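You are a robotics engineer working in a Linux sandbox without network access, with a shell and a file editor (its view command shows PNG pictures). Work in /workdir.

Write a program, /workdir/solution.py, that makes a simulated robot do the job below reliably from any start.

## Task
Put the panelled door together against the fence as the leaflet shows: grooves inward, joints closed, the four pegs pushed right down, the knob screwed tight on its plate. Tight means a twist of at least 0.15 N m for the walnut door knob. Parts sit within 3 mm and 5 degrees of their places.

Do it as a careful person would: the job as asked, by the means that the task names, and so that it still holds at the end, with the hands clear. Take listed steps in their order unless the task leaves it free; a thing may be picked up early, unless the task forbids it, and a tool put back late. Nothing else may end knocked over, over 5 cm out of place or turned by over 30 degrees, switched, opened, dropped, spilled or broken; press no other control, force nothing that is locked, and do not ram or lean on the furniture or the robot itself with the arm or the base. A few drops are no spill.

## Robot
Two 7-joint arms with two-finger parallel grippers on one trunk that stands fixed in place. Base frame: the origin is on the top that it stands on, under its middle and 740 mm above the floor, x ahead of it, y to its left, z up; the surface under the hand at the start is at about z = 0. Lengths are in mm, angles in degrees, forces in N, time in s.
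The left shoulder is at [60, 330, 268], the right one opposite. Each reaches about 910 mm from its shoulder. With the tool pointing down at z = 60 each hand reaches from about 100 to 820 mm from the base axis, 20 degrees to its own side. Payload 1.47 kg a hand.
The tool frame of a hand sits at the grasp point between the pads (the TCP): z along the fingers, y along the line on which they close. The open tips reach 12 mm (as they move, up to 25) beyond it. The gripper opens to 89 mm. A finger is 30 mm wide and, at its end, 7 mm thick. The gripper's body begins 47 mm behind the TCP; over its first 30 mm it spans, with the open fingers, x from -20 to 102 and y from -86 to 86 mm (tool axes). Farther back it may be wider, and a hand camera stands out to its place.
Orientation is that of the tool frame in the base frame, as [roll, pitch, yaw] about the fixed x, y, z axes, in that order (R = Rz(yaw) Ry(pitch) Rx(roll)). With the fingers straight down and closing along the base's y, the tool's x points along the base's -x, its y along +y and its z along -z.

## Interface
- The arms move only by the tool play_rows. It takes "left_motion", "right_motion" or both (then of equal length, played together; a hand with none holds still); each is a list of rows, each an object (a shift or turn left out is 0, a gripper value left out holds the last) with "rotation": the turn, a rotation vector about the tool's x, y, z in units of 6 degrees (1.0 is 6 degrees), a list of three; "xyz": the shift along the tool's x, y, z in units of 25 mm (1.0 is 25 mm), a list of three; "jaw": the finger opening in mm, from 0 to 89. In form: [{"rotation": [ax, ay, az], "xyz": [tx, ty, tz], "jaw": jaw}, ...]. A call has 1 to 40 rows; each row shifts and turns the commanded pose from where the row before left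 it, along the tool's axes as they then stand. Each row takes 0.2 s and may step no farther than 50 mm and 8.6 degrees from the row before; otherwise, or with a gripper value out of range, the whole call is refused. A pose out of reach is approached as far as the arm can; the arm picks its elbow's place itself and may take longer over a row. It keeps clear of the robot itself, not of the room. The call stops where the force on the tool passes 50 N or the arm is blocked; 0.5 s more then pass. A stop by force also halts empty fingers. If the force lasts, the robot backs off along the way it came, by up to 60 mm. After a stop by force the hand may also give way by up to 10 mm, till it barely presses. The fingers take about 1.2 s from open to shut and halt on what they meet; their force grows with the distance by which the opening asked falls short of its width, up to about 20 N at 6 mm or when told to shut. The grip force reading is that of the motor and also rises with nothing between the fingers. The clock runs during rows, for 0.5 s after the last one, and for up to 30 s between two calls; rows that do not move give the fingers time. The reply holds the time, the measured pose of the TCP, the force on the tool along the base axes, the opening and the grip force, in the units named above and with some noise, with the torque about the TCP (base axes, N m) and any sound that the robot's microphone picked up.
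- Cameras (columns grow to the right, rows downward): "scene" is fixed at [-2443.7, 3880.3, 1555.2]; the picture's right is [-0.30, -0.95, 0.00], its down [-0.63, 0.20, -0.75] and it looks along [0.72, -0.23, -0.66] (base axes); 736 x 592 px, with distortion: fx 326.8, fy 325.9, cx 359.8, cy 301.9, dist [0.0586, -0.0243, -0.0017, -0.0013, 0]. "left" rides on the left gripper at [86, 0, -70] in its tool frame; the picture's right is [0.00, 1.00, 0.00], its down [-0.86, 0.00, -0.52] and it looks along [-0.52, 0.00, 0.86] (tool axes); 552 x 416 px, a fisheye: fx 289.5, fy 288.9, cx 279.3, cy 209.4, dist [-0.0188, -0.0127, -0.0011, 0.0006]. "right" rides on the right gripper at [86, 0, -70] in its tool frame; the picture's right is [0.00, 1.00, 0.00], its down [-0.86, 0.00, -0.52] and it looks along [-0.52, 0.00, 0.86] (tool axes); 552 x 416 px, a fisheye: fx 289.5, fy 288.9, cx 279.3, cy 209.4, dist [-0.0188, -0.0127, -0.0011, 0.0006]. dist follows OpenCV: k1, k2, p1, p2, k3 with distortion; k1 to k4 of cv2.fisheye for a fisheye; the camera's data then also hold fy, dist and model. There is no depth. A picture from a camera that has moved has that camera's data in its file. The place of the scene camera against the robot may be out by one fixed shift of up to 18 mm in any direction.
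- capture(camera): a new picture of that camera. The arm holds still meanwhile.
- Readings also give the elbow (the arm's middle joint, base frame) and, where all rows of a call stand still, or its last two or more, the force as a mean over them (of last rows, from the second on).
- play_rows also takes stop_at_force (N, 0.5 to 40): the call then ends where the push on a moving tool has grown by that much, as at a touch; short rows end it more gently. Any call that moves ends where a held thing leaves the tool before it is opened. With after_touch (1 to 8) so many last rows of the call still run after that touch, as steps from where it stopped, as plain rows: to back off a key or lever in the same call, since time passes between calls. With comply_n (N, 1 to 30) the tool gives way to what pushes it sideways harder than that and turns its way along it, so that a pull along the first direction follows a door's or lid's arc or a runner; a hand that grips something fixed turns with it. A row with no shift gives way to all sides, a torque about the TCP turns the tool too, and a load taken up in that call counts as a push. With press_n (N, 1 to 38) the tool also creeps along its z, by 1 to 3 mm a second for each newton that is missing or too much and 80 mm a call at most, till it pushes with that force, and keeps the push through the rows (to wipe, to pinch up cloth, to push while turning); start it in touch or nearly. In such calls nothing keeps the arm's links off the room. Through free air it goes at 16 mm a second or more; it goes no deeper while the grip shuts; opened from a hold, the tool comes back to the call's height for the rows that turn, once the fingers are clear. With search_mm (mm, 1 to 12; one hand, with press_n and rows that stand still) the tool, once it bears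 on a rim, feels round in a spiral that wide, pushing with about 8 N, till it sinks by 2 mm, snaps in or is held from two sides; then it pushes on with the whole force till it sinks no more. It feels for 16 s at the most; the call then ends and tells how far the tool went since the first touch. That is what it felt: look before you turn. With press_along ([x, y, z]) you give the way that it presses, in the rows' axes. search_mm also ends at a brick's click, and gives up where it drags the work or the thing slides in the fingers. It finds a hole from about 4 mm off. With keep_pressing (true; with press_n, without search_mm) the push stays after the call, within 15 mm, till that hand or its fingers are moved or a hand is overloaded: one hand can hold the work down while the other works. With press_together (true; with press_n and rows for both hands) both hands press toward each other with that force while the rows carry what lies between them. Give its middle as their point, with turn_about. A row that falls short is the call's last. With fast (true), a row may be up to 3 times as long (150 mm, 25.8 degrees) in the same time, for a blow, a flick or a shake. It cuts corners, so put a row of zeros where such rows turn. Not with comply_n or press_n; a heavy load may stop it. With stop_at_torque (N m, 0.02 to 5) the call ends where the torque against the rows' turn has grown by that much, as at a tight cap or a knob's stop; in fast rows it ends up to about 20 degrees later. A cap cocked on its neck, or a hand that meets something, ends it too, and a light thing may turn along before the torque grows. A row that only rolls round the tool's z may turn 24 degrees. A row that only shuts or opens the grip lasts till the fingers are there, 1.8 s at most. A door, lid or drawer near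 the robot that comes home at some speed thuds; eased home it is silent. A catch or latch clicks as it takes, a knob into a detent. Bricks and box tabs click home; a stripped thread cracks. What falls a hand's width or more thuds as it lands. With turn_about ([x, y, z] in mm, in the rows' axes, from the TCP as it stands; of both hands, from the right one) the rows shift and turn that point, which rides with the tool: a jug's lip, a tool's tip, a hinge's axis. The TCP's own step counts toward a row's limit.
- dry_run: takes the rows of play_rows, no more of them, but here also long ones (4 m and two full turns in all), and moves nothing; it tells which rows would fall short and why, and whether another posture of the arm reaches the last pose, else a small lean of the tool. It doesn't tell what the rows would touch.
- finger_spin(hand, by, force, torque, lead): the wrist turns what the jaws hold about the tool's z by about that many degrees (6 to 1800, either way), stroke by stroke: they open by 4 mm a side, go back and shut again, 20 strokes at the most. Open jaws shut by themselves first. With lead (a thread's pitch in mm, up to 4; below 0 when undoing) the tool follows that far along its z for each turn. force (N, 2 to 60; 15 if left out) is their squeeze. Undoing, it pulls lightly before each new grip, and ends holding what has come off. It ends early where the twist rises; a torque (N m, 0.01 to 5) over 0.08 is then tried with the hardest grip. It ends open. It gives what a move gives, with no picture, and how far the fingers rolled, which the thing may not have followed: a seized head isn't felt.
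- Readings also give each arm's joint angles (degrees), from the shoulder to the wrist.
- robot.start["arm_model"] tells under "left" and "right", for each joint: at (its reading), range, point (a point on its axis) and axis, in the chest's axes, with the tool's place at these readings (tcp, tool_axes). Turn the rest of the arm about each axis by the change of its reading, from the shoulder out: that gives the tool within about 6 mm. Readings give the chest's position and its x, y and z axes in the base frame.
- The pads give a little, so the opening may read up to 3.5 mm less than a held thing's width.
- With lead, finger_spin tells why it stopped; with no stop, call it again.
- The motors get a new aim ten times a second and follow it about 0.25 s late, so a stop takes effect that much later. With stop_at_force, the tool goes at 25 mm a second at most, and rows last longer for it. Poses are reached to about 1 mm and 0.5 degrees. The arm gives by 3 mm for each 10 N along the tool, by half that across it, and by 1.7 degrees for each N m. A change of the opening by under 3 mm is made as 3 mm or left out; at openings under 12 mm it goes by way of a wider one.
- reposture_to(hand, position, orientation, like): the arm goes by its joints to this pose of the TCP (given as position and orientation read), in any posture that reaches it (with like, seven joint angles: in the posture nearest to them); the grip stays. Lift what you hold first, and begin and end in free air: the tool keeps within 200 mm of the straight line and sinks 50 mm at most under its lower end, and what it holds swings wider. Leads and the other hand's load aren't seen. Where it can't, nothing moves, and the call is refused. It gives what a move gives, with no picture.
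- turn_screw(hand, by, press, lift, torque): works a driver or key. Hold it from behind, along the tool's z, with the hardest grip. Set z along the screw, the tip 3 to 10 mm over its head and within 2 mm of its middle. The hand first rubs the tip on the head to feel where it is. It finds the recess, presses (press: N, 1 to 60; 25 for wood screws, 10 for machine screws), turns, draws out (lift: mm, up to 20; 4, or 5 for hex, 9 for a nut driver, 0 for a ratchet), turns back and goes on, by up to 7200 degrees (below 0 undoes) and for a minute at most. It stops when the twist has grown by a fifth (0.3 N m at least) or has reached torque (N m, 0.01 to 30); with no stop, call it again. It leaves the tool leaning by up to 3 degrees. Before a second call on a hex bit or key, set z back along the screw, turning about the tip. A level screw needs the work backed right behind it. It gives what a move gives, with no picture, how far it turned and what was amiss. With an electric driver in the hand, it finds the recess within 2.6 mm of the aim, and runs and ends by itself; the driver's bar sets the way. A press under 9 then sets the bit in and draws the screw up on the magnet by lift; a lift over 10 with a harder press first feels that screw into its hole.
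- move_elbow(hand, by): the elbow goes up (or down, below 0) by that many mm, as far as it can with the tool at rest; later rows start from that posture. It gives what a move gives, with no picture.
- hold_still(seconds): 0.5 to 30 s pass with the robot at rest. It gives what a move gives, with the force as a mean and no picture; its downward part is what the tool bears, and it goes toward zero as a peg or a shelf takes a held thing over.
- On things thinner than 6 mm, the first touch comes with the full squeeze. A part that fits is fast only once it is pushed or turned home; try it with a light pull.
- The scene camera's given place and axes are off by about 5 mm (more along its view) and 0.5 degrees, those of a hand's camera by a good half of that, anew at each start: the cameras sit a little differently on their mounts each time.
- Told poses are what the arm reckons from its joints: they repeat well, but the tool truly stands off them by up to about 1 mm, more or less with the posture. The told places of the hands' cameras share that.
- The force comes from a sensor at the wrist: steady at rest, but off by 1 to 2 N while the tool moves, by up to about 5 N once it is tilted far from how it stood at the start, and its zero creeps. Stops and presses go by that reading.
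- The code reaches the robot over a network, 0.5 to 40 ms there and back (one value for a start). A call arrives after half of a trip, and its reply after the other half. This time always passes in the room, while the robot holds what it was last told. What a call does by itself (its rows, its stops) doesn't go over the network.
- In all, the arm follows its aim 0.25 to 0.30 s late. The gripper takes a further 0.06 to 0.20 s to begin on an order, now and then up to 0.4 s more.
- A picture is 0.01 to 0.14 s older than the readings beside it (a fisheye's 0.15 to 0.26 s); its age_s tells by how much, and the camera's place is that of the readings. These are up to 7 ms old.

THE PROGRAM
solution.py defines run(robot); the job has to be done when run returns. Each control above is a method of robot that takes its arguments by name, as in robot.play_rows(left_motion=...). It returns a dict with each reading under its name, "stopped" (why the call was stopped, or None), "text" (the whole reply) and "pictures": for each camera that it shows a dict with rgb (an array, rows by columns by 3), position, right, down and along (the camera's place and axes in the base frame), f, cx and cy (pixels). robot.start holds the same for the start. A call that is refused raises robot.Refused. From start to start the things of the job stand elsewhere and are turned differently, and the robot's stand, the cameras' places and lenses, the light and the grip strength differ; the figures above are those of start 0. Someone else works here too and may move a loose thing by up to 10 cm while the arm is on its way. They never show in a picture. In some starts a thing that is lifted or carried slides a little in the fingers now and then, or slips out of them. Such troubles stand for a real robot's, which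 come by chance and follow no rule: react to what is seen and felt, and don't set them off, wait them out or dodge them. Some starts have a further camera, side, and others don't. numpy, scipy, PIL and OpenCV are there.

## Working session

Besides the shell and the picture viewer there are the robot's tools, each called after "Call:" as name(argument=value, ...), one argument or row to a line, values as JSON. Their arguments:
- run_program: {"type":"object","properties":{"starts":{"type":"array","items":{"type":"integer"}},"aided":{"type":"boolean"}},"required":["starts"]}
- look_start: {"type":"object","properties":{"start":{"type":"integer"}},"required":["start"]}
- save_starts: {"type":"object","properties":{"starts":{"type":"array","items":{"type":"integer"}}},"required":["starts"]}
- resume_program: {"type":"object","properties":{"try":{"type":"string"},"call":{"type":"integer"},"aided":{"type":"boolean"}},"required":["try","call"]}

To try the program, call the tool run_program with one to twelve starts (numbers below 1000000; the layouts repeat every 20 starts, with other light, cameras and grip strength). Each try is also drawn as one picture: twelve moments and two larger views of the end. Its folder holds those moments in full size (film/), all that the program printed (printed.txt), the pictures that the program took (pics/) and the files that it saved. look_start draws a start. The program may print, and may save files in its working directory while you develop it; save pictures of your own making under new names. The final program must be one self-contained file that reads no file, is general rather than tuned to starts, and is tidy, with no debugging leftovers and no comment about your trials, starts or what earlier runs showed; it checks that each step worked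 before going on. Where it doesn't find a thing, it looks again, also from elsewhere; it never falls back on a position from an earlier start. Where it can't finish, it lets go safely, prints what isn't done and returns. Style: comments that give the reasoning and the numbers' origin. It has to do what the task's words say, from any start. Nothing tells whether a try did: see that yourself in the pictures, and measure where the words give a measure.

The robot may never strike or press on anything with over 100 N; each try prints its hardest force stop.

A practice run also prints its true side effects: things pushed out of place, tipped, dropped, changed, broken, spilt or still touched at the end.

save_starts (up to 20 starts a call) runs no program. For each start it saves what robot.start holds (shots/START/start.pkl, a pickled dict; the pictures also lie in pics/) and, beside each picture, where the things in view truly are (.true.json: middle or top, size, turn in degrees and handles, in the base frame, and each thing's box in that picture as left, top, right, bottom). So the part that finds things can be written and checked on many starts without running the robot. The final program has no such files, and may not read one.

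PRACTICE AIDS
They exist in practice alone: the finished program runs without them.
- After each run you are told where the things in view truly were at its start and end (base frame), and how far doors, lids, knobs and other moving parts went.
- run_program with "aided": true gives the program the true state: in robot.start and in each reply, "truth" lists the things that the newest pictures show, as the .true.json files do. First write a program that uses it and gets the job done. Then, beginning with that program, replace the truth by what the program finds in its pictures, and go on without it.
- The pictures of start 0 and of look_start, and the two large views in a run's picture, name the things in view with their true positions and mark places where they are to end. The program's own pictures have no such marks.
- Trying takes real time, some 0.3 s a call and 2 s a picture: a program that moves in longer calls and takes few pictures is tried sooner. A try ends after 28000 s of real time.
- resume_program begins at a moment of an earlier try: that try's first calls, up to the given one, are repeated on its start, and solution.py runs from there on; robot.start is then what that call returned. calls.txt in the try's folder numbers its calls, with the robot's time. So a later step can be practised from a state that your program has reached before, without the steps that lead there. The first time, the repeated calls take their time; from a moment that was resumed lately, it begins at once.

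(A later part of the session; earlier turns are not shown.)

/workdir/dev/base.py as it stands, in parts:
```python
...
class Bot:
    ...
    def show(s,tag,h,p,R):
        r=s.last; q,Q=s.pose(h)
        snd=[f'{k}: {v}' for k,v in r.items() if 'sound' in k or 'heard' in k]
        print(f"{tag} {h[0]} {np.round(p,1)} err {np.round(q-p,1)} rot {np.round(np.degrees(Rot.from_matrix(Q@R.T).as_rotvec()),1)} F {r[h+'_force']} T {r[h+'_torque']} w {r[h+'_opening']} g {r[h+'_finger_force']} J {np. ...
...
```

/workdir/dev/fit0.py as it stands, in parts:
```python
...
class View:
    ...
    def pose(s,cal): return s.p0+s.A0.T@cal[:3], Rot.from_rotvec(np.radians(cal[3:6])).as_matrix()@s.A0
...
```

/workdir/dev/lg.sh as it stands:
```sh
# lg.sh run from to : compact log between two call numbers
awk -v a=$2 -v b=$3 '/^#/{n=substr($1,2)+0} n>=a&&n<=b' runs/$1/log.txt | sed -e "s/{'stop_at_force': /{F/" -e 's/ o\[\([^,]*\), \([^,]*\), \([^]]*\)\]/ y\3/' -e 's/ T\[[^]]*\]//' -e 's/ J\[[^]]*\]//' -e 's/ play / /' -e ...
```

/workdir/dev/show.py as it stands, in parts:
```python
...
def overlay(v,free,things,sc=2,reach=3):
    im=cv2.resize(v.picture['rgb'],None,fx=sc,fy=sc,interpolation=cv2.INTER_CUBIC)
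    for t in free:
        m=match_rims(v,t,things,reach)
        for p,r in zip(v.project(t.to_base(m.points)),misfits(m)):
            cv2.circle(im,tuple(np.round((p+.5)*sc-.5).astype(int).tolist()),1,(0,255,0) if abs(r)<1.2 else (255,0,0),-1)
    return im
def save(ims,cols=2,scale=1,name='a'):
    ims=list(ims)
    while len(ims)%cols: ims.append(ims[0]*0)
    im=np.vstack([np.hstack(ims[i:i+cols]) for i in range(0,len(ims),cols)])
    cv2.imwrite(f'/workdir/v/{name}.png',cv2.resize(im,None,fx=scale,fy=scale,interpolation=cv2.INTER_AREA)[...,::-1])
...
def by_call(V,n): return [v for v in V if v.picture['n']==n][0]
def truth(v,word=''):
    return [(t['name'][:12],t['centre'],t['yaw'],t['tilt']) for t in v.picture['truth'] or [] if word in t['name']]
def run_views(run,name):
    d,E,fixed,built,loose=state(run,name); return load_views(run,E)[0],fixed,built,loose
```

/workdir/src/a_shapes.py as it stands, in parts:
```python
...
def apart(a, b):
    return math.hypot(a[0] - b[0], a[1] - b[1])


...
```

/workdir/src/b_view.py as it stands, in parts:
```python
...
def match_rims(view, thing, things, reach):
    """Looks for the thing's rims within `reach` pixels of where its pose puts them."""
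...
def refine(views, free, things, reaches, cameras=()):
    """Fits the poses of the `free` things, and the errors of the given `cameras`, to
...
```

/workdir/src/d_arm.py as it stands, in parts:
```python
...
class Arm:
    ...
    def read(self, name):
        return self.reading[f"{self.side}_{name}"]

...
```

Call:
run_program(
  starts=[21,23,26,33,37,42,44,48,49,51],
  aided=true,
)

```text
start 21: the program ran to its end; ended at 856 s after 458 calls; force stops 0; side effects: none; picture: runs/018_start21/film.png
truly, at the start (base frame, mm): hinge stile middle [318.0, 101.0, 9.0], turned 2.0 degrees; knob stile middle [363.0, -27.0, 14.0], turned 144.0 degrees; end rail middle [175.0, 242.0, 9.0], turned -89.0 degrees; narrow rail middle [406.0, -203.0, 9.0], turned -145.0 degrees; end rail middle [609.0, 397.0, 9.0], turned -61.0 degrees; narrow rail middle [380.0, -342.0, 9.0], turned 84.0 degrees; maple panel middle [118.0, -185.0, 9.0], turned -120.0 degrees; maple panel middle [206.0, -345.0, 9.0], turned 19.0 degrees; maple panel middle [333.0, -566.0, 9.0], turned -105.0 degrees; walnut peg middle [458.0, 287.0, 23.0], turned -90.0 degrees; walnut peg middle [502.0, 287.0, 23.0], turned -90.0 degrees; walnut peg middle [458.0, 243.0, 23.0], turned -90.0 degrees; walnut peg middle [502.0, 243.0, 23.0], turned -90.0 degrees; brass knob plate middle [425.0, -510.0, 12.0], turned -90.0 degrees; walnut door knob middle [329.0, -462.0, 14.0], turned -48.0 degrees; door leaflet middle [644.0, -106.0, 133.0], turned -89.0 degrees
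truly, at the end (base frame, mm): hinge stile middle [472.0, -110.0, 9.0], turned 90.0 degrees; knob stile middle [369.0, 280.0, 14.0], turned 90.0 degrees; end rail middle [400.0, 3.0, 9.0], turned 180.0 degrees; narrow rail middle [460.0, -350.0, 9.0], turned -135.0 degrees; end rail middle [609.0, 397.0, 9.0], turned -61.0 degrees; narrow rail middle [400.0, -76.0, 9.0], turned 0.0 degrees; maple panel middle [118.0, -185.0, 9.0], turned -120.0 degrees; maple panel middle [400.0, -37.0, 9.0], turned 0.0 degrees; maple panel middle [333.0, -566.0, 9.0], turned -105.0 degrees; walnut peg middle [458.0, 287.0, 23.0], turned -90.0 degrees; walnut peg middle [502.0, 287.0, 23.0], turned -90.0 degrees; walnut peg middle [458.0, 243.0, 23.0], turned -90.0 degrees; walnut peg middle [502.0, 243.0, 23.0], turned -90.0 degrees; brass knob plate middle [425.0, -510.0, 12.0], turned -90.0 degrees; walnut door knob middle [329.0, -462.0, 14.0], turned -48.0 degrees
Looking again: the narrow rail is not where it was.
  at call 162 step 3
Looking again: the narrow rail is not where it was.
  at call 184 step 3
Looking again: the narrow rail is not where it was.
  at call 206 step 3
Looking again: the narrow rail is not where it was.
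  at call 229 step 3
Looking again: the narrow rail is not where it was.
  at call 251 step 3
Looking again: the narrow rail is not where it was.
  at call 273 step 3
Looking again: the narrow rail is not where it was.
  at call 295 step 3
Looking again: the narrow rail is not where it was.
  at call 318 step 3
Looking again: the narrow rail is not where it was.
  at call 342 step 3
Looking again: the narrow rail is not where it was.
  at call 365 step 3
Looking again: the narrow rail is not where it was.
  at call 387 step 3
Looking again: the narrow rail is not where it was.
  at call 411 step 3
Looking again: the narrow rail is not where it was.
  at call 434 step 3
Looking again: the narrow rail is not where it was.
  at call 457 step 3
Stopped: too much went wrong. Not done: narrow rail, panel, narrow rail, panel, end rail, knob stile, peg, peg, peg, peg, plate, knob.
  at call 457 step 3
real 1069

start 23: the program ran to its end; ended at 1321 s after 630 calls; force stops 0; side effects: none; picture: runs/018_start23/film.png
truly, at the start (base frame, mm): hinge stile middle [273.0, 269.0, 9.0], turned 177.0 degrees; knob stile middle [413.0, 72.0, 14.0], turned -1.0 degrees; end rail middle [409.0, -9.0, 9.0], turned -175.0 degrees; narrow rail middle [363.0, -134.0, 9.0], turned -101.0 degrees; end rail middle [263.0, -190.0, 9.0], turned 55.0 degrees; narrow rail middle [340.0, -344.0, 9.0], turned 132.0 degrees; maple panel middle [260.0, -445.0, 9.0], turned -4.0 degrees; maple panel middle [293.0, -556.0, 9.0], turned -126.0 degrees; maple panel middle [368.0, -735.0, 9.0], turned 108.0 degrees; walnut peg middle [458.0, 187.0, 23.0], turned -90.0 degrees; walnut peg middle [502.0, 187.0, 23.0], turned -90.0 degrees; walnut peg middle [458.0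, 143.0, 23.0], turned -90.0 degrees; walnut peg middle [502.0, 143.0, 23.0], turned -90.0 degrees; brass knob plate middle [425.0, -610.0, 12.0], turned -90.0 degrees; walnut door knob middle [424.0, -478.0, 14.0], turned -161.0 degrees; door leaflet middle [619.0, -336.0, 133.0], turned -91.0 degrees
truly, at the end (base frame, mm): hinge stile middle [474.0, -209.0, 22.0], turned 82.0 degrees; knob stile middle [329.0, -194.0, 19.0], turned -98.0 degrees; end rail middle [387.0, -313.0, 14.0], turned -6.0 degrees; narrow rail middle [397.0, -238.0, 16.0], turned 174.0 degrees; end rail middle [417.0, -90.0, 21.0], turned 174.0 degrees; narrow rail middle [406.0, -167.0, 18.0], turned 174.0 degrees; maple panel middle [412.0, -131.0, 19.0], turned -7.0 degrees; maple panel middle [402.0, -202.0, 17.0], turned 174.0 degrees; maple panel middle [392.0, -273.0, 15.0], turned 174.0 degrees; walnut peg middle [318.0, -306.0, 19.0], turned -83.0 degrees; walnut peg middle [353.0, -70.0, 4.0], turned -66.0 degrees; brass knob plate middle [326.0, -194.0, 24.0], turned -97.0 degrees; walnut door knob middle [325.0, -194.0, 40.0], turned -15.0 degrees; door leaflet middle [619.0, -336.0, 133.0], turned -91.0 degrees
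Looking again: the move was stopped: stopped in row 4 (right hand): the held thing left the tool; the commanded pose is now the measured one.
  at call 108 step 2
Looking again: the hinge stile is not where it was.
  at call 346 step 9
Looking again: the hinge stile is not where it was.
  at call 382 step 9
Looking again: the knob is not tight.
  at call 506 step 14
Looking again: the knob stile is not where it was.
  at call 531 step 14
Looking again: the knob stile is not where it was.
  at call 564 step 14
Stopped: cannot find: knob stile, end rail, peg, plate, knob. Not done: end rail, knob stile, peg, peg, peg, peg, plate, knob.
  at call 630 step 7
real 1678

start 26: the program ran to its end; ended at 992 s after 464 calls; force stops 0; side effects: none; picture: runs/018_start26/film.png
truly, at the start (base frame, mm): hinge stile middle [213.0, -86.0, 9.0], turned -5.0 degrees; knob stile middle [385.0, 124.0, 14.0], turned -1.0 degrees; end rail middle [278.0, 201.0, 9.0], turned 6.0 degrees; narrow rail middle [317.0, -177.0, 9.0], turned -20.0 degrees; end rail middle [392.0, 358.0, 9.0], turned 51.0 degrees; narrow rail middle [426.0, -299.0, 9.0], turned 78.0 degrees; maple panel middle [187.0, -293.0, 9.0], turned 0.0 degrees; maple panel middle [405.0, -469.0, 9.0], turned 2.0 degrees; maple panel middle [331.0, -673.0, 9.0], turned -74.0 degrees; walnut peg middle [458.0, 237.0, 23.0], turned -90.0 degrees; walnut peg middle [502.0, 237.0, 23.0], turned -90.0 degrees; walnut peg middle [458.0, 193.0, 23.0], turned -90.0 degrees; walnut peg middle [502.0, 193.0, 23.0], turned -90.0 degrees; brass knob plate middle [425.0, -560.0, 12.0], turned -90.0 degrees; walnut door knob middle [265.0, -361.0, 14.0], turned 167.0 degrees; door leaflet middle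 [628.0, -138.0, 133.0], turned -93.0 degrees
truly, at the end (base frame, mm): hinge stile middle [472.0, -160.0, 9.0], turned 90.0 degrees; knob stile middle [327.0, -160.0, 14.0], turned -89.0 degrees; end rail middle [398.0, -47.0, 9.0], turned 180.0 degrees; narrow rail middle [400.0, -195.0, 9.0], turned 180.0 degrees; end rail middle [400.0, -273.0, 9.0], turned 0.0 degrees; narrow rail middle [400.0, -124.0, 9.0], turned 0.0 degrees; maple panel middle [400.0, -88.0, 9.0], turned 0.0 degrees; maple panel middle [400.0, -160.0, 9.0], turned 0.0 degrees; maple panel middle [400.0, -231.0, 9.0], turned -1.0 degrees; walnut peg middle [467.0, -47.0, 19.0], turned -105.0 degrees; walnut peg middle [332.0, -273.0, 19.0], turned -104.0 degrees; walnut peg middle [468.0, -273.0, 19.0], turned -105.0 degrees; walnut peg middle [329.0, -47.0, 19.0], turned -104.0 degrees; brass knob plate middle [324.0, -160.0, 20.0], turned -88.0 degrees; walnut door knob middle [324.0, -160.0, 36.0], turned -5.0 degrees; door leaflet middle [628.0, -138.0, 133.0], turned -93.0 degrees
Looking again: the move was stopped: stopped in row 2 (right hand): the held thing left the tool; the commanded pose is now the measured one.
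  at call 43 step 0
Looking again: the knob is not tight.
  at call 464 step 14
Looking again: no clear way for the hand.
  at call 464 step 14
Looking again: no clear way for the hand.
  at call 464 step 14
Looking again: no clear way for the hand.
  at call 464 step 14
Looking again: no clear way for the hand.
  at call 464 step 14
Looking again: no clear way for the hand.
  at call 464 step 14
Looking again: no clear way for the hand.
  at call 464 step 14
Looking again: no clear way for the hand.
  at call 464 step 14
Looking again: no clear way for the hand.
  at call 464 step 14
Looking again: no clear way for the hand.
  at call 464 step 14
Looking again: no clear way for the hand.
  at call 464 step 14
Looking again: no clear way for the hand.
  at call 464 step 14
Looking again: no clear way for the hand.
  at call 464 step 14
Stopped: too much went wrong. Not done: knob.
  at call 464 step 14
The hand stays low: no clear way for the hand.
real 1358

start 33: the program ran to its end; ended at 1361 s after 771 calls; force stops 0; side effects: none; picture: runs/018_start33/film.png
truly, at the start (base frame, mm): hinge stile middle [295.0, -41.0, 9.0], turned -18.0 degrees; knob stile middle [592.0, 392.0, 14.0], turned 168.0 degrees; end rail middle [278.0, 111.0, 9.0], turned 162.0 degrees; narrow rail middle [582.0, -397.0, 9.0], turned 98.0 degrees; end rail middle [323.0, 365.0, 9.0], turned -25.0 degrees; narrow rail middle [402.0, -240.0, 9.0], turned 102.0 degrees; maple panel middle [278.0, -183.0, 9.0], turned -68.0 degrees; maple panel middle [192.0, -362.0, 9.0], turned 65.0 degrees; maple panel middle [197.0, -512.0, 9.0], turned -140.0 degrees; walnut peg middle [458.0, 287.0, 23.0], turned -90.0 degrees; walnut peg middle [502.0, 287.0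, 23.0], turned -90.0 degrees; walnut peg middle [458.0, 243.0, 23.0], turned -90.0 degrees; walnut peg middle [502.0, 243.0, 23.0], turned -90.0 degrees; brass knob plate middle [425.0, -510.0, 12.0], turned -90.0 degrees; walnut door knob middle [456.0, -454.0, 14.0], turned -170.0 degrees; door leaflet middle [635.0, -69.0, 133.0], turned -91.0 degrees
truly, at the end (base frame, mm): hinge stile middle [472.0, -110.0, 9.0], turned 90.0 degrees; knob stile middle [328.0, -109.0, 14.0], turned -90.0 degrees; end rail middle [400.0, 3.0, 9.0], turned 180.0 degrees; narrow rail middle [400.0, -145.0, 9.0], turned 180.0 degrees; end rail middle [400.0, -222.0, 9.0], turned 0.0 degrees; narrow rail middle [400.0, -74.0, 9.0], turned 0.0 degrees; maple panel middle [400.0, -38.0, 9.0], turned 0.0 degrees; maple panel middle [401.0, -110.0, 9.0], turned 180.0 degrees; maple panel middle [400.0, -181.0, 9.0], turned 180.0 degrees; walnut peg middle [458.0, 287.0, 23.0], turned -101.0 degrees; walnut peg middle [502.0, 287.0, 23.0], turned -90.0 degrees; walnut peg middle [468.0, -223.0, 19.0], turned -90.0 degrees; walnut peg middle [502.0, 243.0, 23.0], turned -90.0 degrees; brass knob plate middle [425.0, -510.0, 12.0], turned -90.0 degrees; walnut door knob middle [456.0, -454.0, 14.0], turned -170.0 degrees
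Looking again: the hinge stile is not where it was.
  at call 50 step 0
Looking again: the hinge stile is not where it was.
  at call 369 step 10
Looking again: the hinge stile is not where it was.
  at call 402 step 10
Looking again: the hinge stile is not where it was.
  at call 434 step 10
Looking again: the hinge stile is not where it was.
  at call 466 step 10
Looking again: the hinge stile is not where it was.
  at call 499 step 10
Looking again: the hinge stile is not where it was.
  at call 532 step 10
Looking again: the hinge stile is not where it was.
  at call 565 step 10
Looking again: the hinge stile is not where it was.
  at call 599 step 10
Looking again: the hinge stile is not where it was.
  at call 632 step 10
Looking again: the hinge stile is not where it was.
  at call 666 step 10
Looking again: the hinge stile is not where it was.
  at call 699 step 10
Looking again: the hinge stile is not where it was.
  at call 731 step 10
Looking again: the hinge stile is not where it was.
  at call 764 step 10
Stopped: too much went wrong. Not done: peg, peg, peg, plate, knob.
  at call 770 step 10
real 1664

start 37: the program ran to its end; ended at 868 s after 452 calls; force stops 0; side effects: none; picture: runs/018_start37/film.png
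truly, at the start (base frame, mm): hinge stile middle [234.0, -12.0, 9.0], turned 4.0 degrees; knob stile middle [406.0, 75.0, 14.0], turned 1.0 degrees; end rail middle [257.0, -214.0, 9.0], turned 35.0 degrees; narrow rail middle [218.0, -96.0, 9.0], turned 169.0 degrees; end rail middle [268.0, 268.0, 9.0], turned -28.0 degrees; narrow rail middle [372.0, -716.0, 9.0], turned 153.0 degrees; maple panel middle [253.0, -333.0, 9.0], turned 15.0 degrees; maple panel middle [212.0, -476.0, 9.0], turned -164.0 degrees; maple panel middle [97.0, -648.0, 9.0], turned 32.0 degrees; walnut peg middle [358.0, 187.0, 23.0], turned -90.0 degrees; walnut peg middle [402.0, 187.0, 23.0], turned -90.0 degrees; walnut peg middle [358.0, 143.0, 23.0], turned -90.0 degrees; walnut peg middle [402.0, 143.0, 23.0], turned -90.0 degrees; brass knob plate middle [325.0, -610.0, 12.0], turned -90.0 degrees; walnut door knob middle [322.0, -485.0, 14.0], turned 33.0 degrees; door leaflet middle [537.0, -241.0, 133.0], turned -90.0 degrees
truly, at the end (base frame, mm): hinge stile middle [372.0, -210.0, 9.0], turned 90.0 degrees; knob stile middle [228.0, -210.0, 14.0], turned -90.0 degrees; end rail middle [300.0, -97.0, 9.0], turned -180.0 degrees; narrow rail middle [300.0, -173.0, 9.0], turned 0.0 degrees; end rail middle [300.0, -323.0, 9.0], turned 0.0 degrees; narrow rail middle [300.0, -244.0, 9.0], turned -180.0 degrees; maple panel middle [301.0, -137.0, 9.0], turned -180.0 degrees; maple panel middle [300.0, -279.0, 9.0], turned -180.0 degrees; maple panel middle [301.0, -208.0, 9.0], turned 0.0 degrees; walnut peg middle [360.0, 137.0, 20.0], turned -168.0 degrees; walnut peg middle [402.0, 187.0, 23.0], turned -90.0 degrees; walnut peg middle [402.0, 143.0, 23.0], turned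 -90.0 degrees; brass knob plate middle [325.0, -610.0, 12.0], turned -90.0 degrees; walnut door knob middle [322.0, -485.0, 14.0], turned 33.0 degrees; door leaflet middle [537.0, -241.0, 133.0], turned -90.0 degrees
Looking again: the move was stopped: stopped in row 7 (right hand): the held thing left the tool; the commanded pose is now the measured one.
  at call 383 step 10
Stopped: cannot find: peg. Not done: peg, peg, peg, plate, knob.
  at call 452 step 10
real 1119

start 42: the program ran to its end; ended at 924 s after 422 calls; force stops 0; side effects: none; picture: runs/018_start42/film.png
truly, at the start (base frame, mm): hinge stile middle [338.0, 83.0, 9.0], turned 2.0 degrees; knob stile middle [427.0, 165.0, 14.0], turned 6.0 degrees; end rail middle [304.0, 4.0, 9.0], turned 8.0 degrees; narrow rail middle [270.0, -127.0, 9.0], turned 40.0 degrees; end rail middle [347.0, 308.0, 9.0], turned 103.0 degrees; narrow rail middle [377.0, -276.0, 9.0], turned -135.0 degrees; maple panel middle [195.0, -253.0, 9.0], turned 87.0 degrees; maple panel middle [330.0, -380.0, 9.0], turned -8.0 degrees; maple panel middle [355.0, -617.0, 9.0], turned -177.0 degrees; walnut peg middle [458.0, 287.0, 23.0], turned -90.0 degrees; walnut peg middle [502.0, 287.0, 23.0], turned -90.0 degrees; walnut peg middle [458.0, 243.0, 23.0], turned -90.0 degrees; walnut peg middle [502.0, 243.0, 23.0], turned -90.0 degrees; brass knob plate middle [425.0, -510.0, 12.0], turned -90.0 degrees; walnut door knob middle [476.0, -374.0, 14.0], turned -137.0 degrees; door leaflet middle [627.0, -152.0, 133.0], turned -89.0 degrees
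truly, at the end (base frame, mm): hinge stile middle [472.0, -110.0, 9.0], turned 90.0 degrees; knob stile middle [328.0, -109.0, 14.0], turned -90.0 degrees; end rail middle [400.0, 4.0, 9.0], turned -180.0 degrees; narrow rail middle [400.0, -145.0, 9.0], turned 0.0 degrees; end rail middle [400.0, -222.0, 9.0], turned 0.0 degrees; narrow rail middle [400.0, -74.0, 9.0], turned -180.0 degrees; maple panel middle [400.0, -110.0, 9.0], turned 180.0 degrees; maple panel middle [400.0, -38.0, 9.0], turned 0.0 degrees; maple panel middle [400.0, -181.0, 9.0], turned 180.0 degrees; walnut peg middle [468.0, 4.0, 19.0], turned -105.0 degrees; walnut peg middle [332.0, 4.0, 19.0], turned -75.0 degrees; walnut peg middle [468.0, -223.0, 19.0], turned -135.0 degrees; walnut peg middle [332.0, -222.0, 19.0], turned -75.0 degrees; brass knob plate middle [326.0, -109.0, 20.0], turned -89.0 degrees; walnut door knob middle [325.0, -109.0, 36.0], turned 47.0 degrees; door leaflet middle [627.0, -152.0, 133.0], turned -89.0 degrees
The door is together.
real 1243

start 44: the program ran to its end; ended at 1186 s after 651 calls; force stops 0; side effects: none; picture: runs/018_start44/film.png
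truly, at the start (base frame, mm): hinge stile middle [302.0, -23.0, 9.0], turned 1.0 degrees; knob stile middle [470.0, 70.0, 14.0], turned 2.0 degrees; end rail middle [261.0, 165.0, 9.0], turned 53.0 degrees; narrow rail middle [399.0, -137.0, 9.0], turned -45.0 degrees; end rail middle [661.0, 208.0, 9.0], turned -125.0 degrees; narrow rail middle [622.0, -520.0, 9.0], turned 101.0 degrees; maple panel middle [262.0, -340.0, 9.0], turned 83.0 degrees; maple panel middle [208.0, -493.0, 9.0], turned 16.0 degrees; maple panel middle [342.0, -688.0, 9.0], turned 70.0 degrees; walnut peg middle [458.0, 187.0, 23.0], turned -90.0 degrees; walnut peg middle [502.0, 187.0, 23.0], turned -90.0 degrees; walnut peg middle [458.0, 143.0, 23.0], turned -90.0 degrees; walnut peg middle [502.0, 143.0, 23.0], turned -90.0 degrees; brass knob plate middle [425.0, -610.0, 12.0], turned -90.0 degrees; walnut door knob middle [370.0, -344.0, 14.0], turned 165.0 degrees; door leaflet middle [641.0, -221.0, 133.0], turned -91.0 degrees
truly, at the end (base frame, mm): hinge stile middle [472.0, -210.0, 9.0], turned 90.0 degrees; knob stile middle [328.0, -210.0, 14.0], turned -90.0 degrees; end rail middle [400.0, -97.0, 9.0], turned 180.0 degrees; narrow rail middle [400.0, -245.0, 9.0], turned 180.0 degrees; end rail middle [400.0, -323.0, 9.0], turned 0.0 degrees; narrow rail middle [400.0, -173.0, 9.0], turned 180.0 degrees; maple panel middle [401.0, -138.0, 9.0], turned 180.0 degrees; maple panel middle [401.0, -209.0, 9.0], turned 0.0 degrees; maple panel middle [400.0, -280.0, 9.0], turned 0.0 degrees; walnut peg middle [357.0, -31.0, 4.0], turned -71.0 degrees; walnut peg middle [502.0, 187.0, 23.0], turned -90.0 degrees; walnut peg middle [458.0, 143.0, 23.0], turned -90.0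 degrees; walnut peg middle [502.0, 143.0, 23.0], turned -90.0 degrees; brass knob plate middle [425.0, -610.0, 12.0], turned -90.0 degrees; walnut door knob middle [370.0, -420.0, 14.0], turned 167.0 degrees; door leaflet middle [641.0, -221.0, 133.0], turned -91.0 degrees
Looking again: the end rail does not go home.
  at call 315 step 7
Looking again: the move was stopped: stopped in row 8 (right hand): the held thing left the tool; the commanded pose is now the measured one.
  at call 344 step 8
Looking again: the hinge stile is not where it was.
  at call 402 step 9
Looking again: the hinge stile is not where it was.
  at call 438 step 9
Looking again: the hinge stile is not where it was.
  at call 474 step 9
Looking again: the hinge stile is not where it was.
  at call 511 step 9
Looking again: the hinge stile is not where it was.
  at call 547 step 9
Looking again: the hinge stile is not where it was.
  at call 584 step 9
Stopped: cannot find: peg. Not done: peg, peg, peg, peg, plate, knob.
  at call 651 step 9
real 1494

start 48: the program ran to its end; ended at 845 s after 444 calls; force stops 0; side effects: none; picture: runs/018_start48/film.png
truly, at the start (base frame, mm): hinge stile middle [350.0, -79.0, 9.0], turned 141.0 degrees; knob stile middle [296.0, 125.0, 14.0], turned 26.0 degrees; end rail middle [615.0, 378.0, 9.0], turned -129.0 degrees; narrow rail middle [308.0, -282.0, 9.0], turned 22.0 degrees; end rail middle [358.0, 395.0, 9.0], turned -52.0 degrees; narrow rail middle [548.0, -550.0, 9.0], turned -83.0 degrees; maple panel middle [158.0, -176.0, 9.0], turned 73.0 degrees; maple panel middle [223.0, -401.0, 9.0], turned 31.0 degrees; maple panel middle [297.0, -629.0, 9.0], turned 48.0 degrees; walnut peg middle [458.0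, 287.0, 23.0], turned -90.0 degrees; walnut peg middle [502.0, 287.0, 23.0], turned -90.0 degrees; walnut peg middle [458.0, 243.0, 23.0], turned -90.0 degrees; walnut peg middle [502.0, 243.0, 23.0], turned -90.0 degrees; brass knob plate middle [425.0, -510.0, 12.0], turned -90.0 degrees; walnut door knob middle [323.0, -348.0, 14.0], turned 81.0 degrees; door leaflet middle [632.0, -136.0, 133.0], turned -95.0 degrees
truly, at the end (base frame, mm): hinge stile middle [472.0, -111.0, 9.0], turned 90.0 degrees; knob stile middle [328.0, -111.0, 14.0], turned -90.0 degrees; end rail middle [400.0, 2.0, 9.0], turned 180.0 degrees; narrow rail middle [400.0, -74.0, 9.0], turned 0.0 degrees; end rail middle [400.0, -223.0, 9.0], turned 0.0 degrees; narrow rail middle [400.0, -145.0, 9.0], turned 0.0 degrees; maple panel middle [400.0, -39.0, 9.0], turned 180.0 degrees; maple panel middle [400.0, -182.0, 9.0], turned 0.0 degrees; maple panel middle [401.0, -110.0, 9.0], turned 0.0 degrees; walnut peg middle [458.0, 288.0, 23.0], turned -107.0 degrees; walnut peg middle [502.0, 287.0, 23.0], turned -90.0 degrees; walnut peg middle [468.0, -224.0, 19.0], turned -119.0 degrees; walnut peg middle [502.0, 243.0, 23.0], turned -90.0 degrees; brass knob plate middle [425.0, -510.0, 12.0], turned -90.0 degrees; walnut door knob middle [323.0, -348.0, 14.0], turned 81.0 degrees; door leaflet middle [632.0, -136.0, 133.0], turned -95.0 degrees
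Looking again: the move was stopped: stopped in row 8 (right hand): the held thing left the tool; the commanded pose is now the measured one.
  at call 42 step 0
Looking again: the move was stopped: stopped in row 5 (right hand): the held thing left the tool; the commanded pose is now the measured one.
  at call 172 step 4
Looking again: the move was stopped: stopped in row 2 (left hand): the held thing left the tool; the commanded pose is now the measured one.
  at call 382 step 10
Stopped: cannot find: peg. Not done: peg, peg, peg, plate, knob.
  at call 444 step 10
real 1051

start 49: the program ran to its end; ended at 1097 s after 525 calls; force stops 0; side effects: none; picture: runs/018_start49/film.png
truly, at the start (base frame, mm): hinge stile middle [185.0, 125.0, 9.0], turned -10.0 degrees; knob stile middle [155.0, 237.0, 14.0], turned -177.0 degrees; end rail middle [215.0, -27.0, 9.0], turned 152.0 degrees; narrow rail middle [370.0, -444.0, 9.0], turned 97.0 degrees; end rail middle [265.0, 339.0, 9.0], turned 30.0 degrees; narrow rail middle [263.0, -153.0, 9.0], turned 160.0 degrees; maple panel middle [248.0, -347.0, 9.0], turned -178.0 degrees; maple panel middle [193.0, -458.0, 9.0], turned 9.0 degrees; maple panel middle [216.0, -639.0, 9.0], turned -45.0 degrees; walnut peg middle [408.0, 237.0, 23.0], turned -90.0 degrees; walnut peg middle [452.0, 237.0, 23.0], turned -90.0 degrees; walnut peg middle [408.0, 193.0, 23.0], turned -90.0 degrees; walnut peg middle [452.0, 193.0, 23.0], turned -90.0 degrees; brass knob plate middle [375.0, -560.0, 12.0], turned -90.0 degrees; walnut door knob middle [425.0, -362.0, 14.0], turned -25.0 degrees; door leaflet middle [587.0, -203.0, 133.0], turned -90.0 degrees
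truly, at the end (base frame, mm): hinge stile middle [422.0, -161.0, 9.0], turned 90.0 degrees; knob stile middle [278.0, -161.0, 14.0], turned -90.0 degrees; end rail middle [350.0, -48.0, 9.0], turned -180.0 degrees; narrow rail middle [350.0, -125.0, 9.0], turned -179.0 degrees; end rail middle [350.0, -274.0, 9.0], turned 0.0 degrees; narrow rail middle [350.0, -197.0, 9.0], turned 1.0 degrees; maple panel middle [350.0, -90.0, 9.0], turned -179.0 degrees; maple panel middle [350.0, -232.0, 9.0], turned 1.0 degrees; maple panel middle [350.0, -161.0, 9.0], turned 1.0 degrees; walnut peg middle [418.0, -47.0, 19.0], turned -105.0 degrees; walnut peg middle [282.0, -274.0, 19.0], turned -105.0 degrees; walnut peg middle [418.0, -274.0, 19.0], turned -135.0 degrees; walnut peg middle [282.0, -48.0, 19.0], turned -135.0 degrees; brass knob plate middle [276.0, -161.0, 20.0], turned -90.0 degrees; walnut door knob middle [275.0, -161.0, 36.0], turned 158.0 degrees; door leaflet middle [587.0, -203.0, 133.0], turned -90.0 degrees
Looking again: the hinge stile is not where it was.
  at call 329 step 9
Looking again: the hinge stile is not where it was.
  at call 378 step 10
Looking again: the hinge stile is not where it was.
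  at call 411 step 10
The door is together.
real 1454

start 51: the program ran to its end; ended at 967 s after 442 calls; force stops 0; side effects: none; picture: runs/018_start51/film.png
truly, at the start (base frame, mm): hinge stile middle [157.0, 80.0, 9.0], turned -100.0 degrees; knob stile middle [481.0, 178.0, 14.0], turned -9.0 degrees; end rail middle [253.0, 395.0, 9.0], turned -173.0 degrees; narrow rail middle [380.0, -249.0, 9.0], turned -5.0 degrees; end rail middle [615.0, 312.0, 9.0], turned 50.0 degrees; narrow rail middle [371.0, -75.0, 9.0], turned 62.0 degrees; maple panel middle [222.0, -246.0, 9.0], turned -35.0 degrees; maple panel middle [239.0, -408.0, 9.0], turned 13.0 degrees; maple panel middle [247.0, -535.0, 9.0], turned -5.0 degrees; walnut peg middle [458.0, 287.0, 23.0], turned -90.0 degrees; walnut peg middle [502.0, 287.0, 23.0], turned -90.0 degrees; walnut peg middle [458.0, 243.0, 23.0], turned -90.0 degrees; walnut peg middle [502.0, 243.0, 23.0], turned -90.0 degrees; brass knob plate middle [425.0, -510.0, 12.0], turned -90.0 degrees; walnut door knob middle [525.0, -447.0, 14.0], turned -22.0 degrees; door leaflet middle [632.0, -116.0, 133.0], turned -89.0 degrees
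truly, at the end (base frame, mm): hinge stile middle [472.0, -109.0, 9.0], turned 90.0 degrees; knob stile middle [328.0, -111.0, 14.0], turned -90.0 degrees; end rail middle [400.0, -223.0, 9.0], turned 0.0 degrees; narrow rail middle [400.0, -73.0, 9.0], turned 0.0 degrees; end rail middle [400.0, 3.0, 9.0], turned -180.0 degrees; narrow rail middle [400.0, -145.0, 9.0], turned 0.0 degrees; maple panel middle [400.0, -38.0, 9.0], turned 1.0 degrees; maple panel middle [400.0, -181.0, 9.0], turned 0.0 degrees; maple panel middle [400.0, -109.0, 9.0], turned 1.0 degrees; walnut peg middle [468.0, 4.0, 19.0], turned -105.0 degrees; walnut peg middle [332.0, 2.0, 19.0], turned -75.0 degrees; walnut peg middle [468.0, -223.0, 19.0], turned -135.0 degrees; walnut peg middle [332.0, -224.0, 19.0], turned -74.0 degrees; brass knob plate middle [325.0, -111.0, 20.0], turned -78.0 degrees; walnut door knob middle [325.0, -111.0, 36.0], turned 167.0 degrees; door leaflet middle [632.0, -116.0, 133.0], turned -89.0 degrees
The door is together.
real 1285
```

```bash
cd /workdir; f(){ echo "=== $1"; W=190 bash dev/lg.sh 018_start$1 $2 $3 x | sed 's/stopped in row/row/; s/; the commanded.*//' | grep -v "^=== \|^> let_go\|^> survey"; }; f 23 104 110; f 26 39 45; f 37 377 385; f 44 340 346; f 48 38 44; f 48 168 174; f 48 377 384; f 44 583 592
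```

```text
=== 23
#104 cap right -> pic 24
< panel[ 259.2 -444.3 175.7]
> seize panel[ 259.2 -444.3 175.7] G(right,-18.0,0)
#105 r {F8.0} t236.2 p[277.3,-444.8,24.4] y-4.4 F[-0.1,0.4,-0.1] w64.4 g0.1 
#106 r t237.9 p[277.4,-444.9,24.7] y-4.4 F[-0.2,0.5,0.4] w54.8 g23.8 
#107 r t238.9 p[277.3,-444.8,56.6] y-4.4 F[0.0,0.0,-0.8] w54.8 g23.9 
> lay panel[ 259.1 -443.6 175.7] G(right,-18.2,0) panel[ 386. -162.1 180. ]
#108 r t240.4 p[348.6,-284.9,56.7] y-1.9 F[-0.2,0.5,-0.1] w14.4 g1.6 row 4 (right hand): the held thing left the tool
RETRY the move was stopped: row 4 (right hand): the held thing left the tool
#109 r t241.6 p[348.3,-284.6,81.6] y-1.9 F[-0.3,0.0,-0.3] w0.0 g19.6 
#110 r t242.8 p[348.3,-284.6,81.5] y-1.9 F[-0.3,0.0,-0.2] w8.0 g0.0 
=== 26
#39 r t97.7 p[426.9,-300.5,75.1] y77.7 F[0.4,0.4,0.3] w36.0 g0.1 
#40 cap right -> pic 13
< narrow rail[ 426.9 -299.4 77.9]
> seize narrow rail[ 426.9 -299.4 77.9] G(right,0.0,180)
#41 r {F8.0} t100.5 p[426.8,-298.9,28.1] y77.7 F[0.4,0.1,0.0] w36.0 g0.3 
#42 r t101.7 p[426.6,-298.8,27.8] y77.7 F[0.1,0.2,0.0] w25.9 g26.9 
#43 r t103.2 p[426.5,-299.0,59.8] y77.7 F[0.3,0.2,0.3] w0.0 g21.0 row 2 (right hand): the held thing left the tool
RETRY the move was stopped: row 2 (right hand): the held thing left the tool
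#44 r t104.4 p[426.0,-298.9,84.6] y77.7 F[0.5,0.0,0.3] w0.0 g21.3 
#45 r t105.6 p[426.1,-298.9,84.5] y77.7 F[0.5,0.0,0.3] w8.0 g0.1 
=== 37
#377 r t752.1 p[363.9,-68.4,78.1] y59.8 F[0.1,-0.3,-0.1] w18.1 g0.1 
#378 r t755.0 p[358.2,187.8,78.4] y59.8 F[-0.1,-0.3,0.0] w18.1 g0.0 
#379 cap right -> pic 63
< peg block[379.3 165.4 -0.1]
> seize peg[358.3 188.1 -0.2] G(right,0.0,240)
#380 r {F8.0} t757.1 p[358.8,188.4,52.6] y59.8 F[-0.2,-0.2,0.2] w18.1 g0.0 
#381 r t758.2 p[358.7,188.3,52.4] y59.8 F[-0.1,-0.4,0.3] w8.0 g23.9 
#382 r t759.2 p[358.7,188.4,85.0] y59.8 F[0.2,-0.2,0.2] w8.0 g24.1 
#383 r t761.3 p[362.3,25.8,80.5] y59.9 F[0.0,-0.4,-0.1] w0.0 g19.5 row 7 (right hand): the held thing left the tool
RETRY the move was stopped: row 7 (right hand): the held thing left the tool
#384 r t762.5 p[362.5,25.7,105.6] y59.9 F[-0.4,-0.5,0.0] w0.0 g19.7 
#385 r t763.7 p[362.5,25.8,105.5] y59.9 F[-0.2,-0.2,-0.2] w8.0 g0.0 
=== 44
#340 cap right -> pic 64
< knob stile[469.6 69.8 1.5]
> seize knob stile[469.6 69.8 1.5] G(right,-50.0,180)
#341 r {F8.0} t648.3 p[420.3,69.0,27.8] y1.5 F[-0.8,-0.5,-0.4] w46.1 g0.1 
#342 r t649.4 p[420.3,68.9,27.8] y1.5 F[-0.7,-0.9,0.2] w36.0 g27.0 
#343 r t650.3 p[419.7,69.0,59.1] y1.5 F[-1.3,-0.3,-1.6] w36.0 g26.6 
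> lay knob stile[469.1 70.2 1.5] G(right,-49.3,180) knob stile[ 282. -208.2 -90. ]
#344 r t652.3 p[317.6,-51.5,78.8] y-4.2 F[-0.8,-0.4,-0.7] w0.0 g9.6 row 8 (right hand): the held thing left the tool
RETRY the move was stopped: row 8 (right hand): the held thing left the tool
#345 r t653.5 p[317.5,-51.3,103.9] y-4.0 F[-0.8,-0.2,-0.2] w0.0 g22.0 
#346 r t654.6 p[317.4,-51.5,103.7] y-4.0 F[-0.6,-0.2,-0.4] w7.9 g0.0 
=== 48
#38 cap right -> pic 13
< hinge stile[350.4 -79. 141. ]
> seize hinge stile[350.4 -79. 141. ] G(right,0.0,180)
#39 r {F8.0} t95.7 p[350.9,-78.9,27.2] y141.2 F[-0.3,0.0,0.0] w45.6 g0.0 
#40 r t97.6 p[350.7,-79.1,27.6] y141.2 F[-0.4,-0.2,0.0] w36.0 g21.3 
#41 r t98.6 p[350.1,-79.2,59.2] y141.2 F[-0.4,-0.2,-0.9] w36.0 g21.3 
> lay hinge stile[350.1 -78.9 141.1] G(right,-0.3,180) hinge stile[ 434.3 -110. 90.1]
#42 r t100.5 p[434.7,-109.7,59.5] y90.0 F[-0.2,-0.1,0.2] w16.8 g1.3 row 8 (right hand): the held thing left the tool
RETRY the move was stopped: row 8 (right hand): the held thing left the tool
#43 r t101.6 p[434.8,-110.0,84.6] y90.2 F[-0.2,-0.2,0.1] w0.0 g15.5 
#44 r t102.6 p[434.8,-109.8,84.7] y90.2 F[-0.2,-0.3,0.1] w8.0 g0.1 
=== 48
#168 cap right -> pic 38
< panel[ 296.9 -630.3 47.6]
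> seize panel[ 296.9 -630.3 47.6] G(right,0.0,180)
#169 r {F8.0} t335.1 p[297.2,-630.0,24.4] y47.5 F[-0.1,0.4,0.1] w65.3 g0.1 
#170 r t337.0 p[297.2,-630.0,24.5] y47.5 F[-0.1,0.3,0.2] w54.7 g21.9 
#171 r t338.0 p[297.0,-629.9,56.7] y47.5 F[0.0,0.2,-0.3] w54.7 g21.8 
> lay panel[ 296.7 -630.3 47.5] G(right,0.4,180) panel[ 386.2 -135.4 0.1]
#172 r t339.8 p[332.0,-433.9,56.8] y28.8 F[-0.2,0.2,0.0] w7.7 g2.0 row 5 (right hand): the held thing left the tool
RETRY the move was stopped: row 5 (right hand): the held thing left the tool
#173 r t340.9 p[331.8,-434.4,81.8] y28.8 F[-0.1,0.4,0.1] w0.0 g16.4 
#174 r t342.4 p[331.8,-434.3,81.6] y28.8 F[-0.2,0.4,0.1] w8.0 g0.1 
=== 48
#377 l t738.5 p[468.6,-223.6,81.9] y-89.9 F[0.6,0.2,-0.1] w0.0 g18.0 
> peg hinge stile[ 472.4 -110.7 89.9] (113.0,4.0)
> take peg[456.9 286.2 0. ] G(left,0.0,150)
#378 l t742.5 p[457.7,286.8,76.6] y-29.9 F[0.7,0.1,0.0] w17.9 g0.1 
#379 cap left -> pic 74
< peg block[479.1 264.1 -0. ]
> seize peg[457. 286.3 -0. ] G(left,0.0,150)
#380 l {F8.0} t744.5 p[457.2,285.9,51.9] y-29.9 F[0.7,0.2,0.0] w17.9 g0.0 
#381 l t745.7 p[457.3,286.3,51.9] y-29.9 F[1.0,1.6,0.0] w8.0 g21.8 
#382 l t746.9 p[457.7,286.3,84.1] y-30.0 F[0.7,-0.1,-0.1] w0.0 g18.1 row 2 (left hand): the held thing left the tool
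RETRY the move was stopped: row 2 (left hand): the held thing left the tool
#383 l t748.0 p[457.4,286.6,108.9] y-29.9 F[0.6,0.0,-0.1] w0.0 g18.0 
#384 l t749.2 p[457.9,286.4,109.6] y-29.9 F[0.6,0.0,0.1] w8.0 g0.0 
=== 44
#583 r t1083.4 p[466.1,-321.6,80.8] y59.9 F[-1.0,0.3,-0.3] w7.9 g26.9 
#584 cap right -> pic 127
RETRY the hinge stile is not where it was build>step>peg>hold_over>measure
#585 r t1084.6 p[466.4,-322.0,106.5] y59.9 F[-0.7,0.7,-0.5] w7.9 g27.3 
> lay peg[ 466.4 -321.7 359.9] G(right,0.0,240) peg[457.8 188.3 0.3]
#586 r t1087.4 p[344.6,-93.7,84.9] y60.2 F[-0.5,0.3,-0.7] w3.6 g1.3 
#587 r t1087.9 p[339.1,-86.6,84.6] y60.2 F[-0.5,-0.3,-0.7] w0.0 g21.0 row 1 (right hand): the held thing left the tool
#588 r t1089.0 p[339.5,-86.4,84.6] y60.2 F[-0.4,0.1,-0.3] w7.9 g0.0 
#589 r t1090.1 p[338.5,-86.4,110.1] y60.2 F[-0.4,0.3,-0.7] w7.9 g0.1 
#590 r t1093.5 p[388.3,-242.0,319.7] y15.0 F[-0.5,0.3,-0.4] w7.9 g0.0 
#591 r t1094.8 p[400.7,-169.9,320.2] y-0.1 F[-0.4,0.6,-0.4] w88.3 g0.0 
#592 cap right -> pic 128
```

```bash
cd /workdir; cat > /tmp/a.py <<'E'
exec(open('/workdir/dev/show.py').read())
ims=[]
for s,st,n,k in ((21,'r162',162,'narrow rail'),(33,'r375',369,'hinge stile'),(49,'9',329,'hinge stile'),(23,'9',346,'hinge stile')):
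    run=f'runs/018_start{s}'
    import os
    if not os.path.exists(f'{run}/state_{st}.pkl'): st='9'
    V,fixed,built,loose=run_views(run,st); v=by_call(V,n)
    things=[*fixed.values(),*built,*loose]
    t=min((x for x in things if x.kind==k),key=lambda x:apart(x.pose,v.tool)); p0=t.pose.copy()
    sh=refine([v],[t],things,(7,4,3)); m=match_rims(v,t,things,3)
    print(s,p0,t.pose,sh,'ends',m.sought.sum(),m.endwise.sum(),'sides',(~m.sought).sum(),(~m.endwise).sum(),truth(v,k))
    ims.append(overlay(v,[t],things,1))
save(ims)
E
python3 /tmp/a.py 2>&1 | grep -v Warn; W=150 bash dev/lg.sh 018_start21 150 163 x
```

```text
21 [399.6  -76.5   -0.01] [399.2  -76.67  -0.19] [np.float64(0.5833333333333334)] ends 11 11 sides 96 56 [('narrow rail', [460.0, -350.0, 9.0], -135.0, 0), ('narrow rail', [400.0, -76.0, 9.0], 0.0, 0)]
33 [ 467.7  -110.13   92.12] [ 468.7  -109.19   91.34] [np.float64(0.06976744186046512)] ends 14 5 sides 92 6 [('hinge stile', [472.0, -110.0, 9.0], 90.0, 0)]
49 [ 421.1  -160.11   90.09] [ 421.44 -160.69   90.35] [np.float64(0.4125)] ends 11 10 sides 60 35 [('hinge stile', [422.0, -160.0, 9.0], 90.0, 0)]
23 [ 470.11 -209.58   90.59] [ 466.5  -209.9    92.43] [np.float64(0.3142857142857143)] ends 13 10 sides 67 19 [('hinge stile', [472.0, -209.0, 9.0], 90.0, 0)]
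#150 cap right -> pic 32
< narrow rail[ 385.1 -101.2 -0. ]
 off 3 [-14.38 -25.4 -0.01]
> seize narrow rail[ 385.1 -101.2 -0. ] G(right,0.0,180)
#151 r t303.4 p[384.9,-100.9,75.1] y-0.1 F[-0.3,-0.1,-0.5] w35.9 g0.0 
#152 r {F8.0} t306.1 p[385.1,-101.7,27.8] y-0.1 F[-0.4,-0.3,-0.3] w35.9 g0.1 
#153 r t307.5 p[385.0,-100.6,27.9] y-0.1 F[-0.6,0.0,-0.3] w26.1 g28.1 
> glide 3 narrow rail[ 385.3 -101.5 -0. ] G(right,-0.1,180) .. 0 -25.400399877126596 10
#154 r {F10.0} t310.1 p[399.5,-100.7,27.6] y-0.1 F[-0.5,-0.3,-0.1] w26.1 g27.9 
#155 r t311.0 p[399.5,-100.7,27.5] y-0.1 F[-0.5,-0.3,-0.2] w33.1 g0.0 
#156 r t312.4 p[399.0,-101.8,74.8] y-0.1 F[-0.4,-0.1,-0.4] w33.1 g0.0 
> push [ 399.6 -113.89 89.99] 25.112210843648107 10 50
#157 r t316.0 p[399.6,-133.6,73.5] y90.4 F[-0.5,-0.4,-0.6] w49.9 g0.0 
#158 r {F8.0} t318.6 p[400.0,-133.8,25.7] y89.9 F[-0.7,0.0,-0.7] w49.9 g0.0 
#159 r {F10.0} t323.8 p[399.5,-104.5,26.0] y89.9 F[-0.7,-0.3,-0.4] w49.9 g0.0 
#160 r t325.8 p[399.5,-134.4,73.8] y89.9 F[-0.5,-0.3,-0.7] w49.9 g0.0 
> inspect 3 narrow rail[399.6 -76.5 -0. ] ..
#161 r t329.4 p[420.3,-76.2,94.9] y0.2 F[-0.7,-0.2,-0.5] w60.1 g0.0 
#162 cap right -> pic 33
RETRY the narrow rail is not where it was build>step>fit>settle><genexpr>>advance>inspect>measure
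> let_go
=== state r162 after call 162
> survey
#163 r t332.8 p[388.5,-241.4,319.6] y14.9 F[-0.4,-0.4,-0.4] w60.1 g0.0 
```

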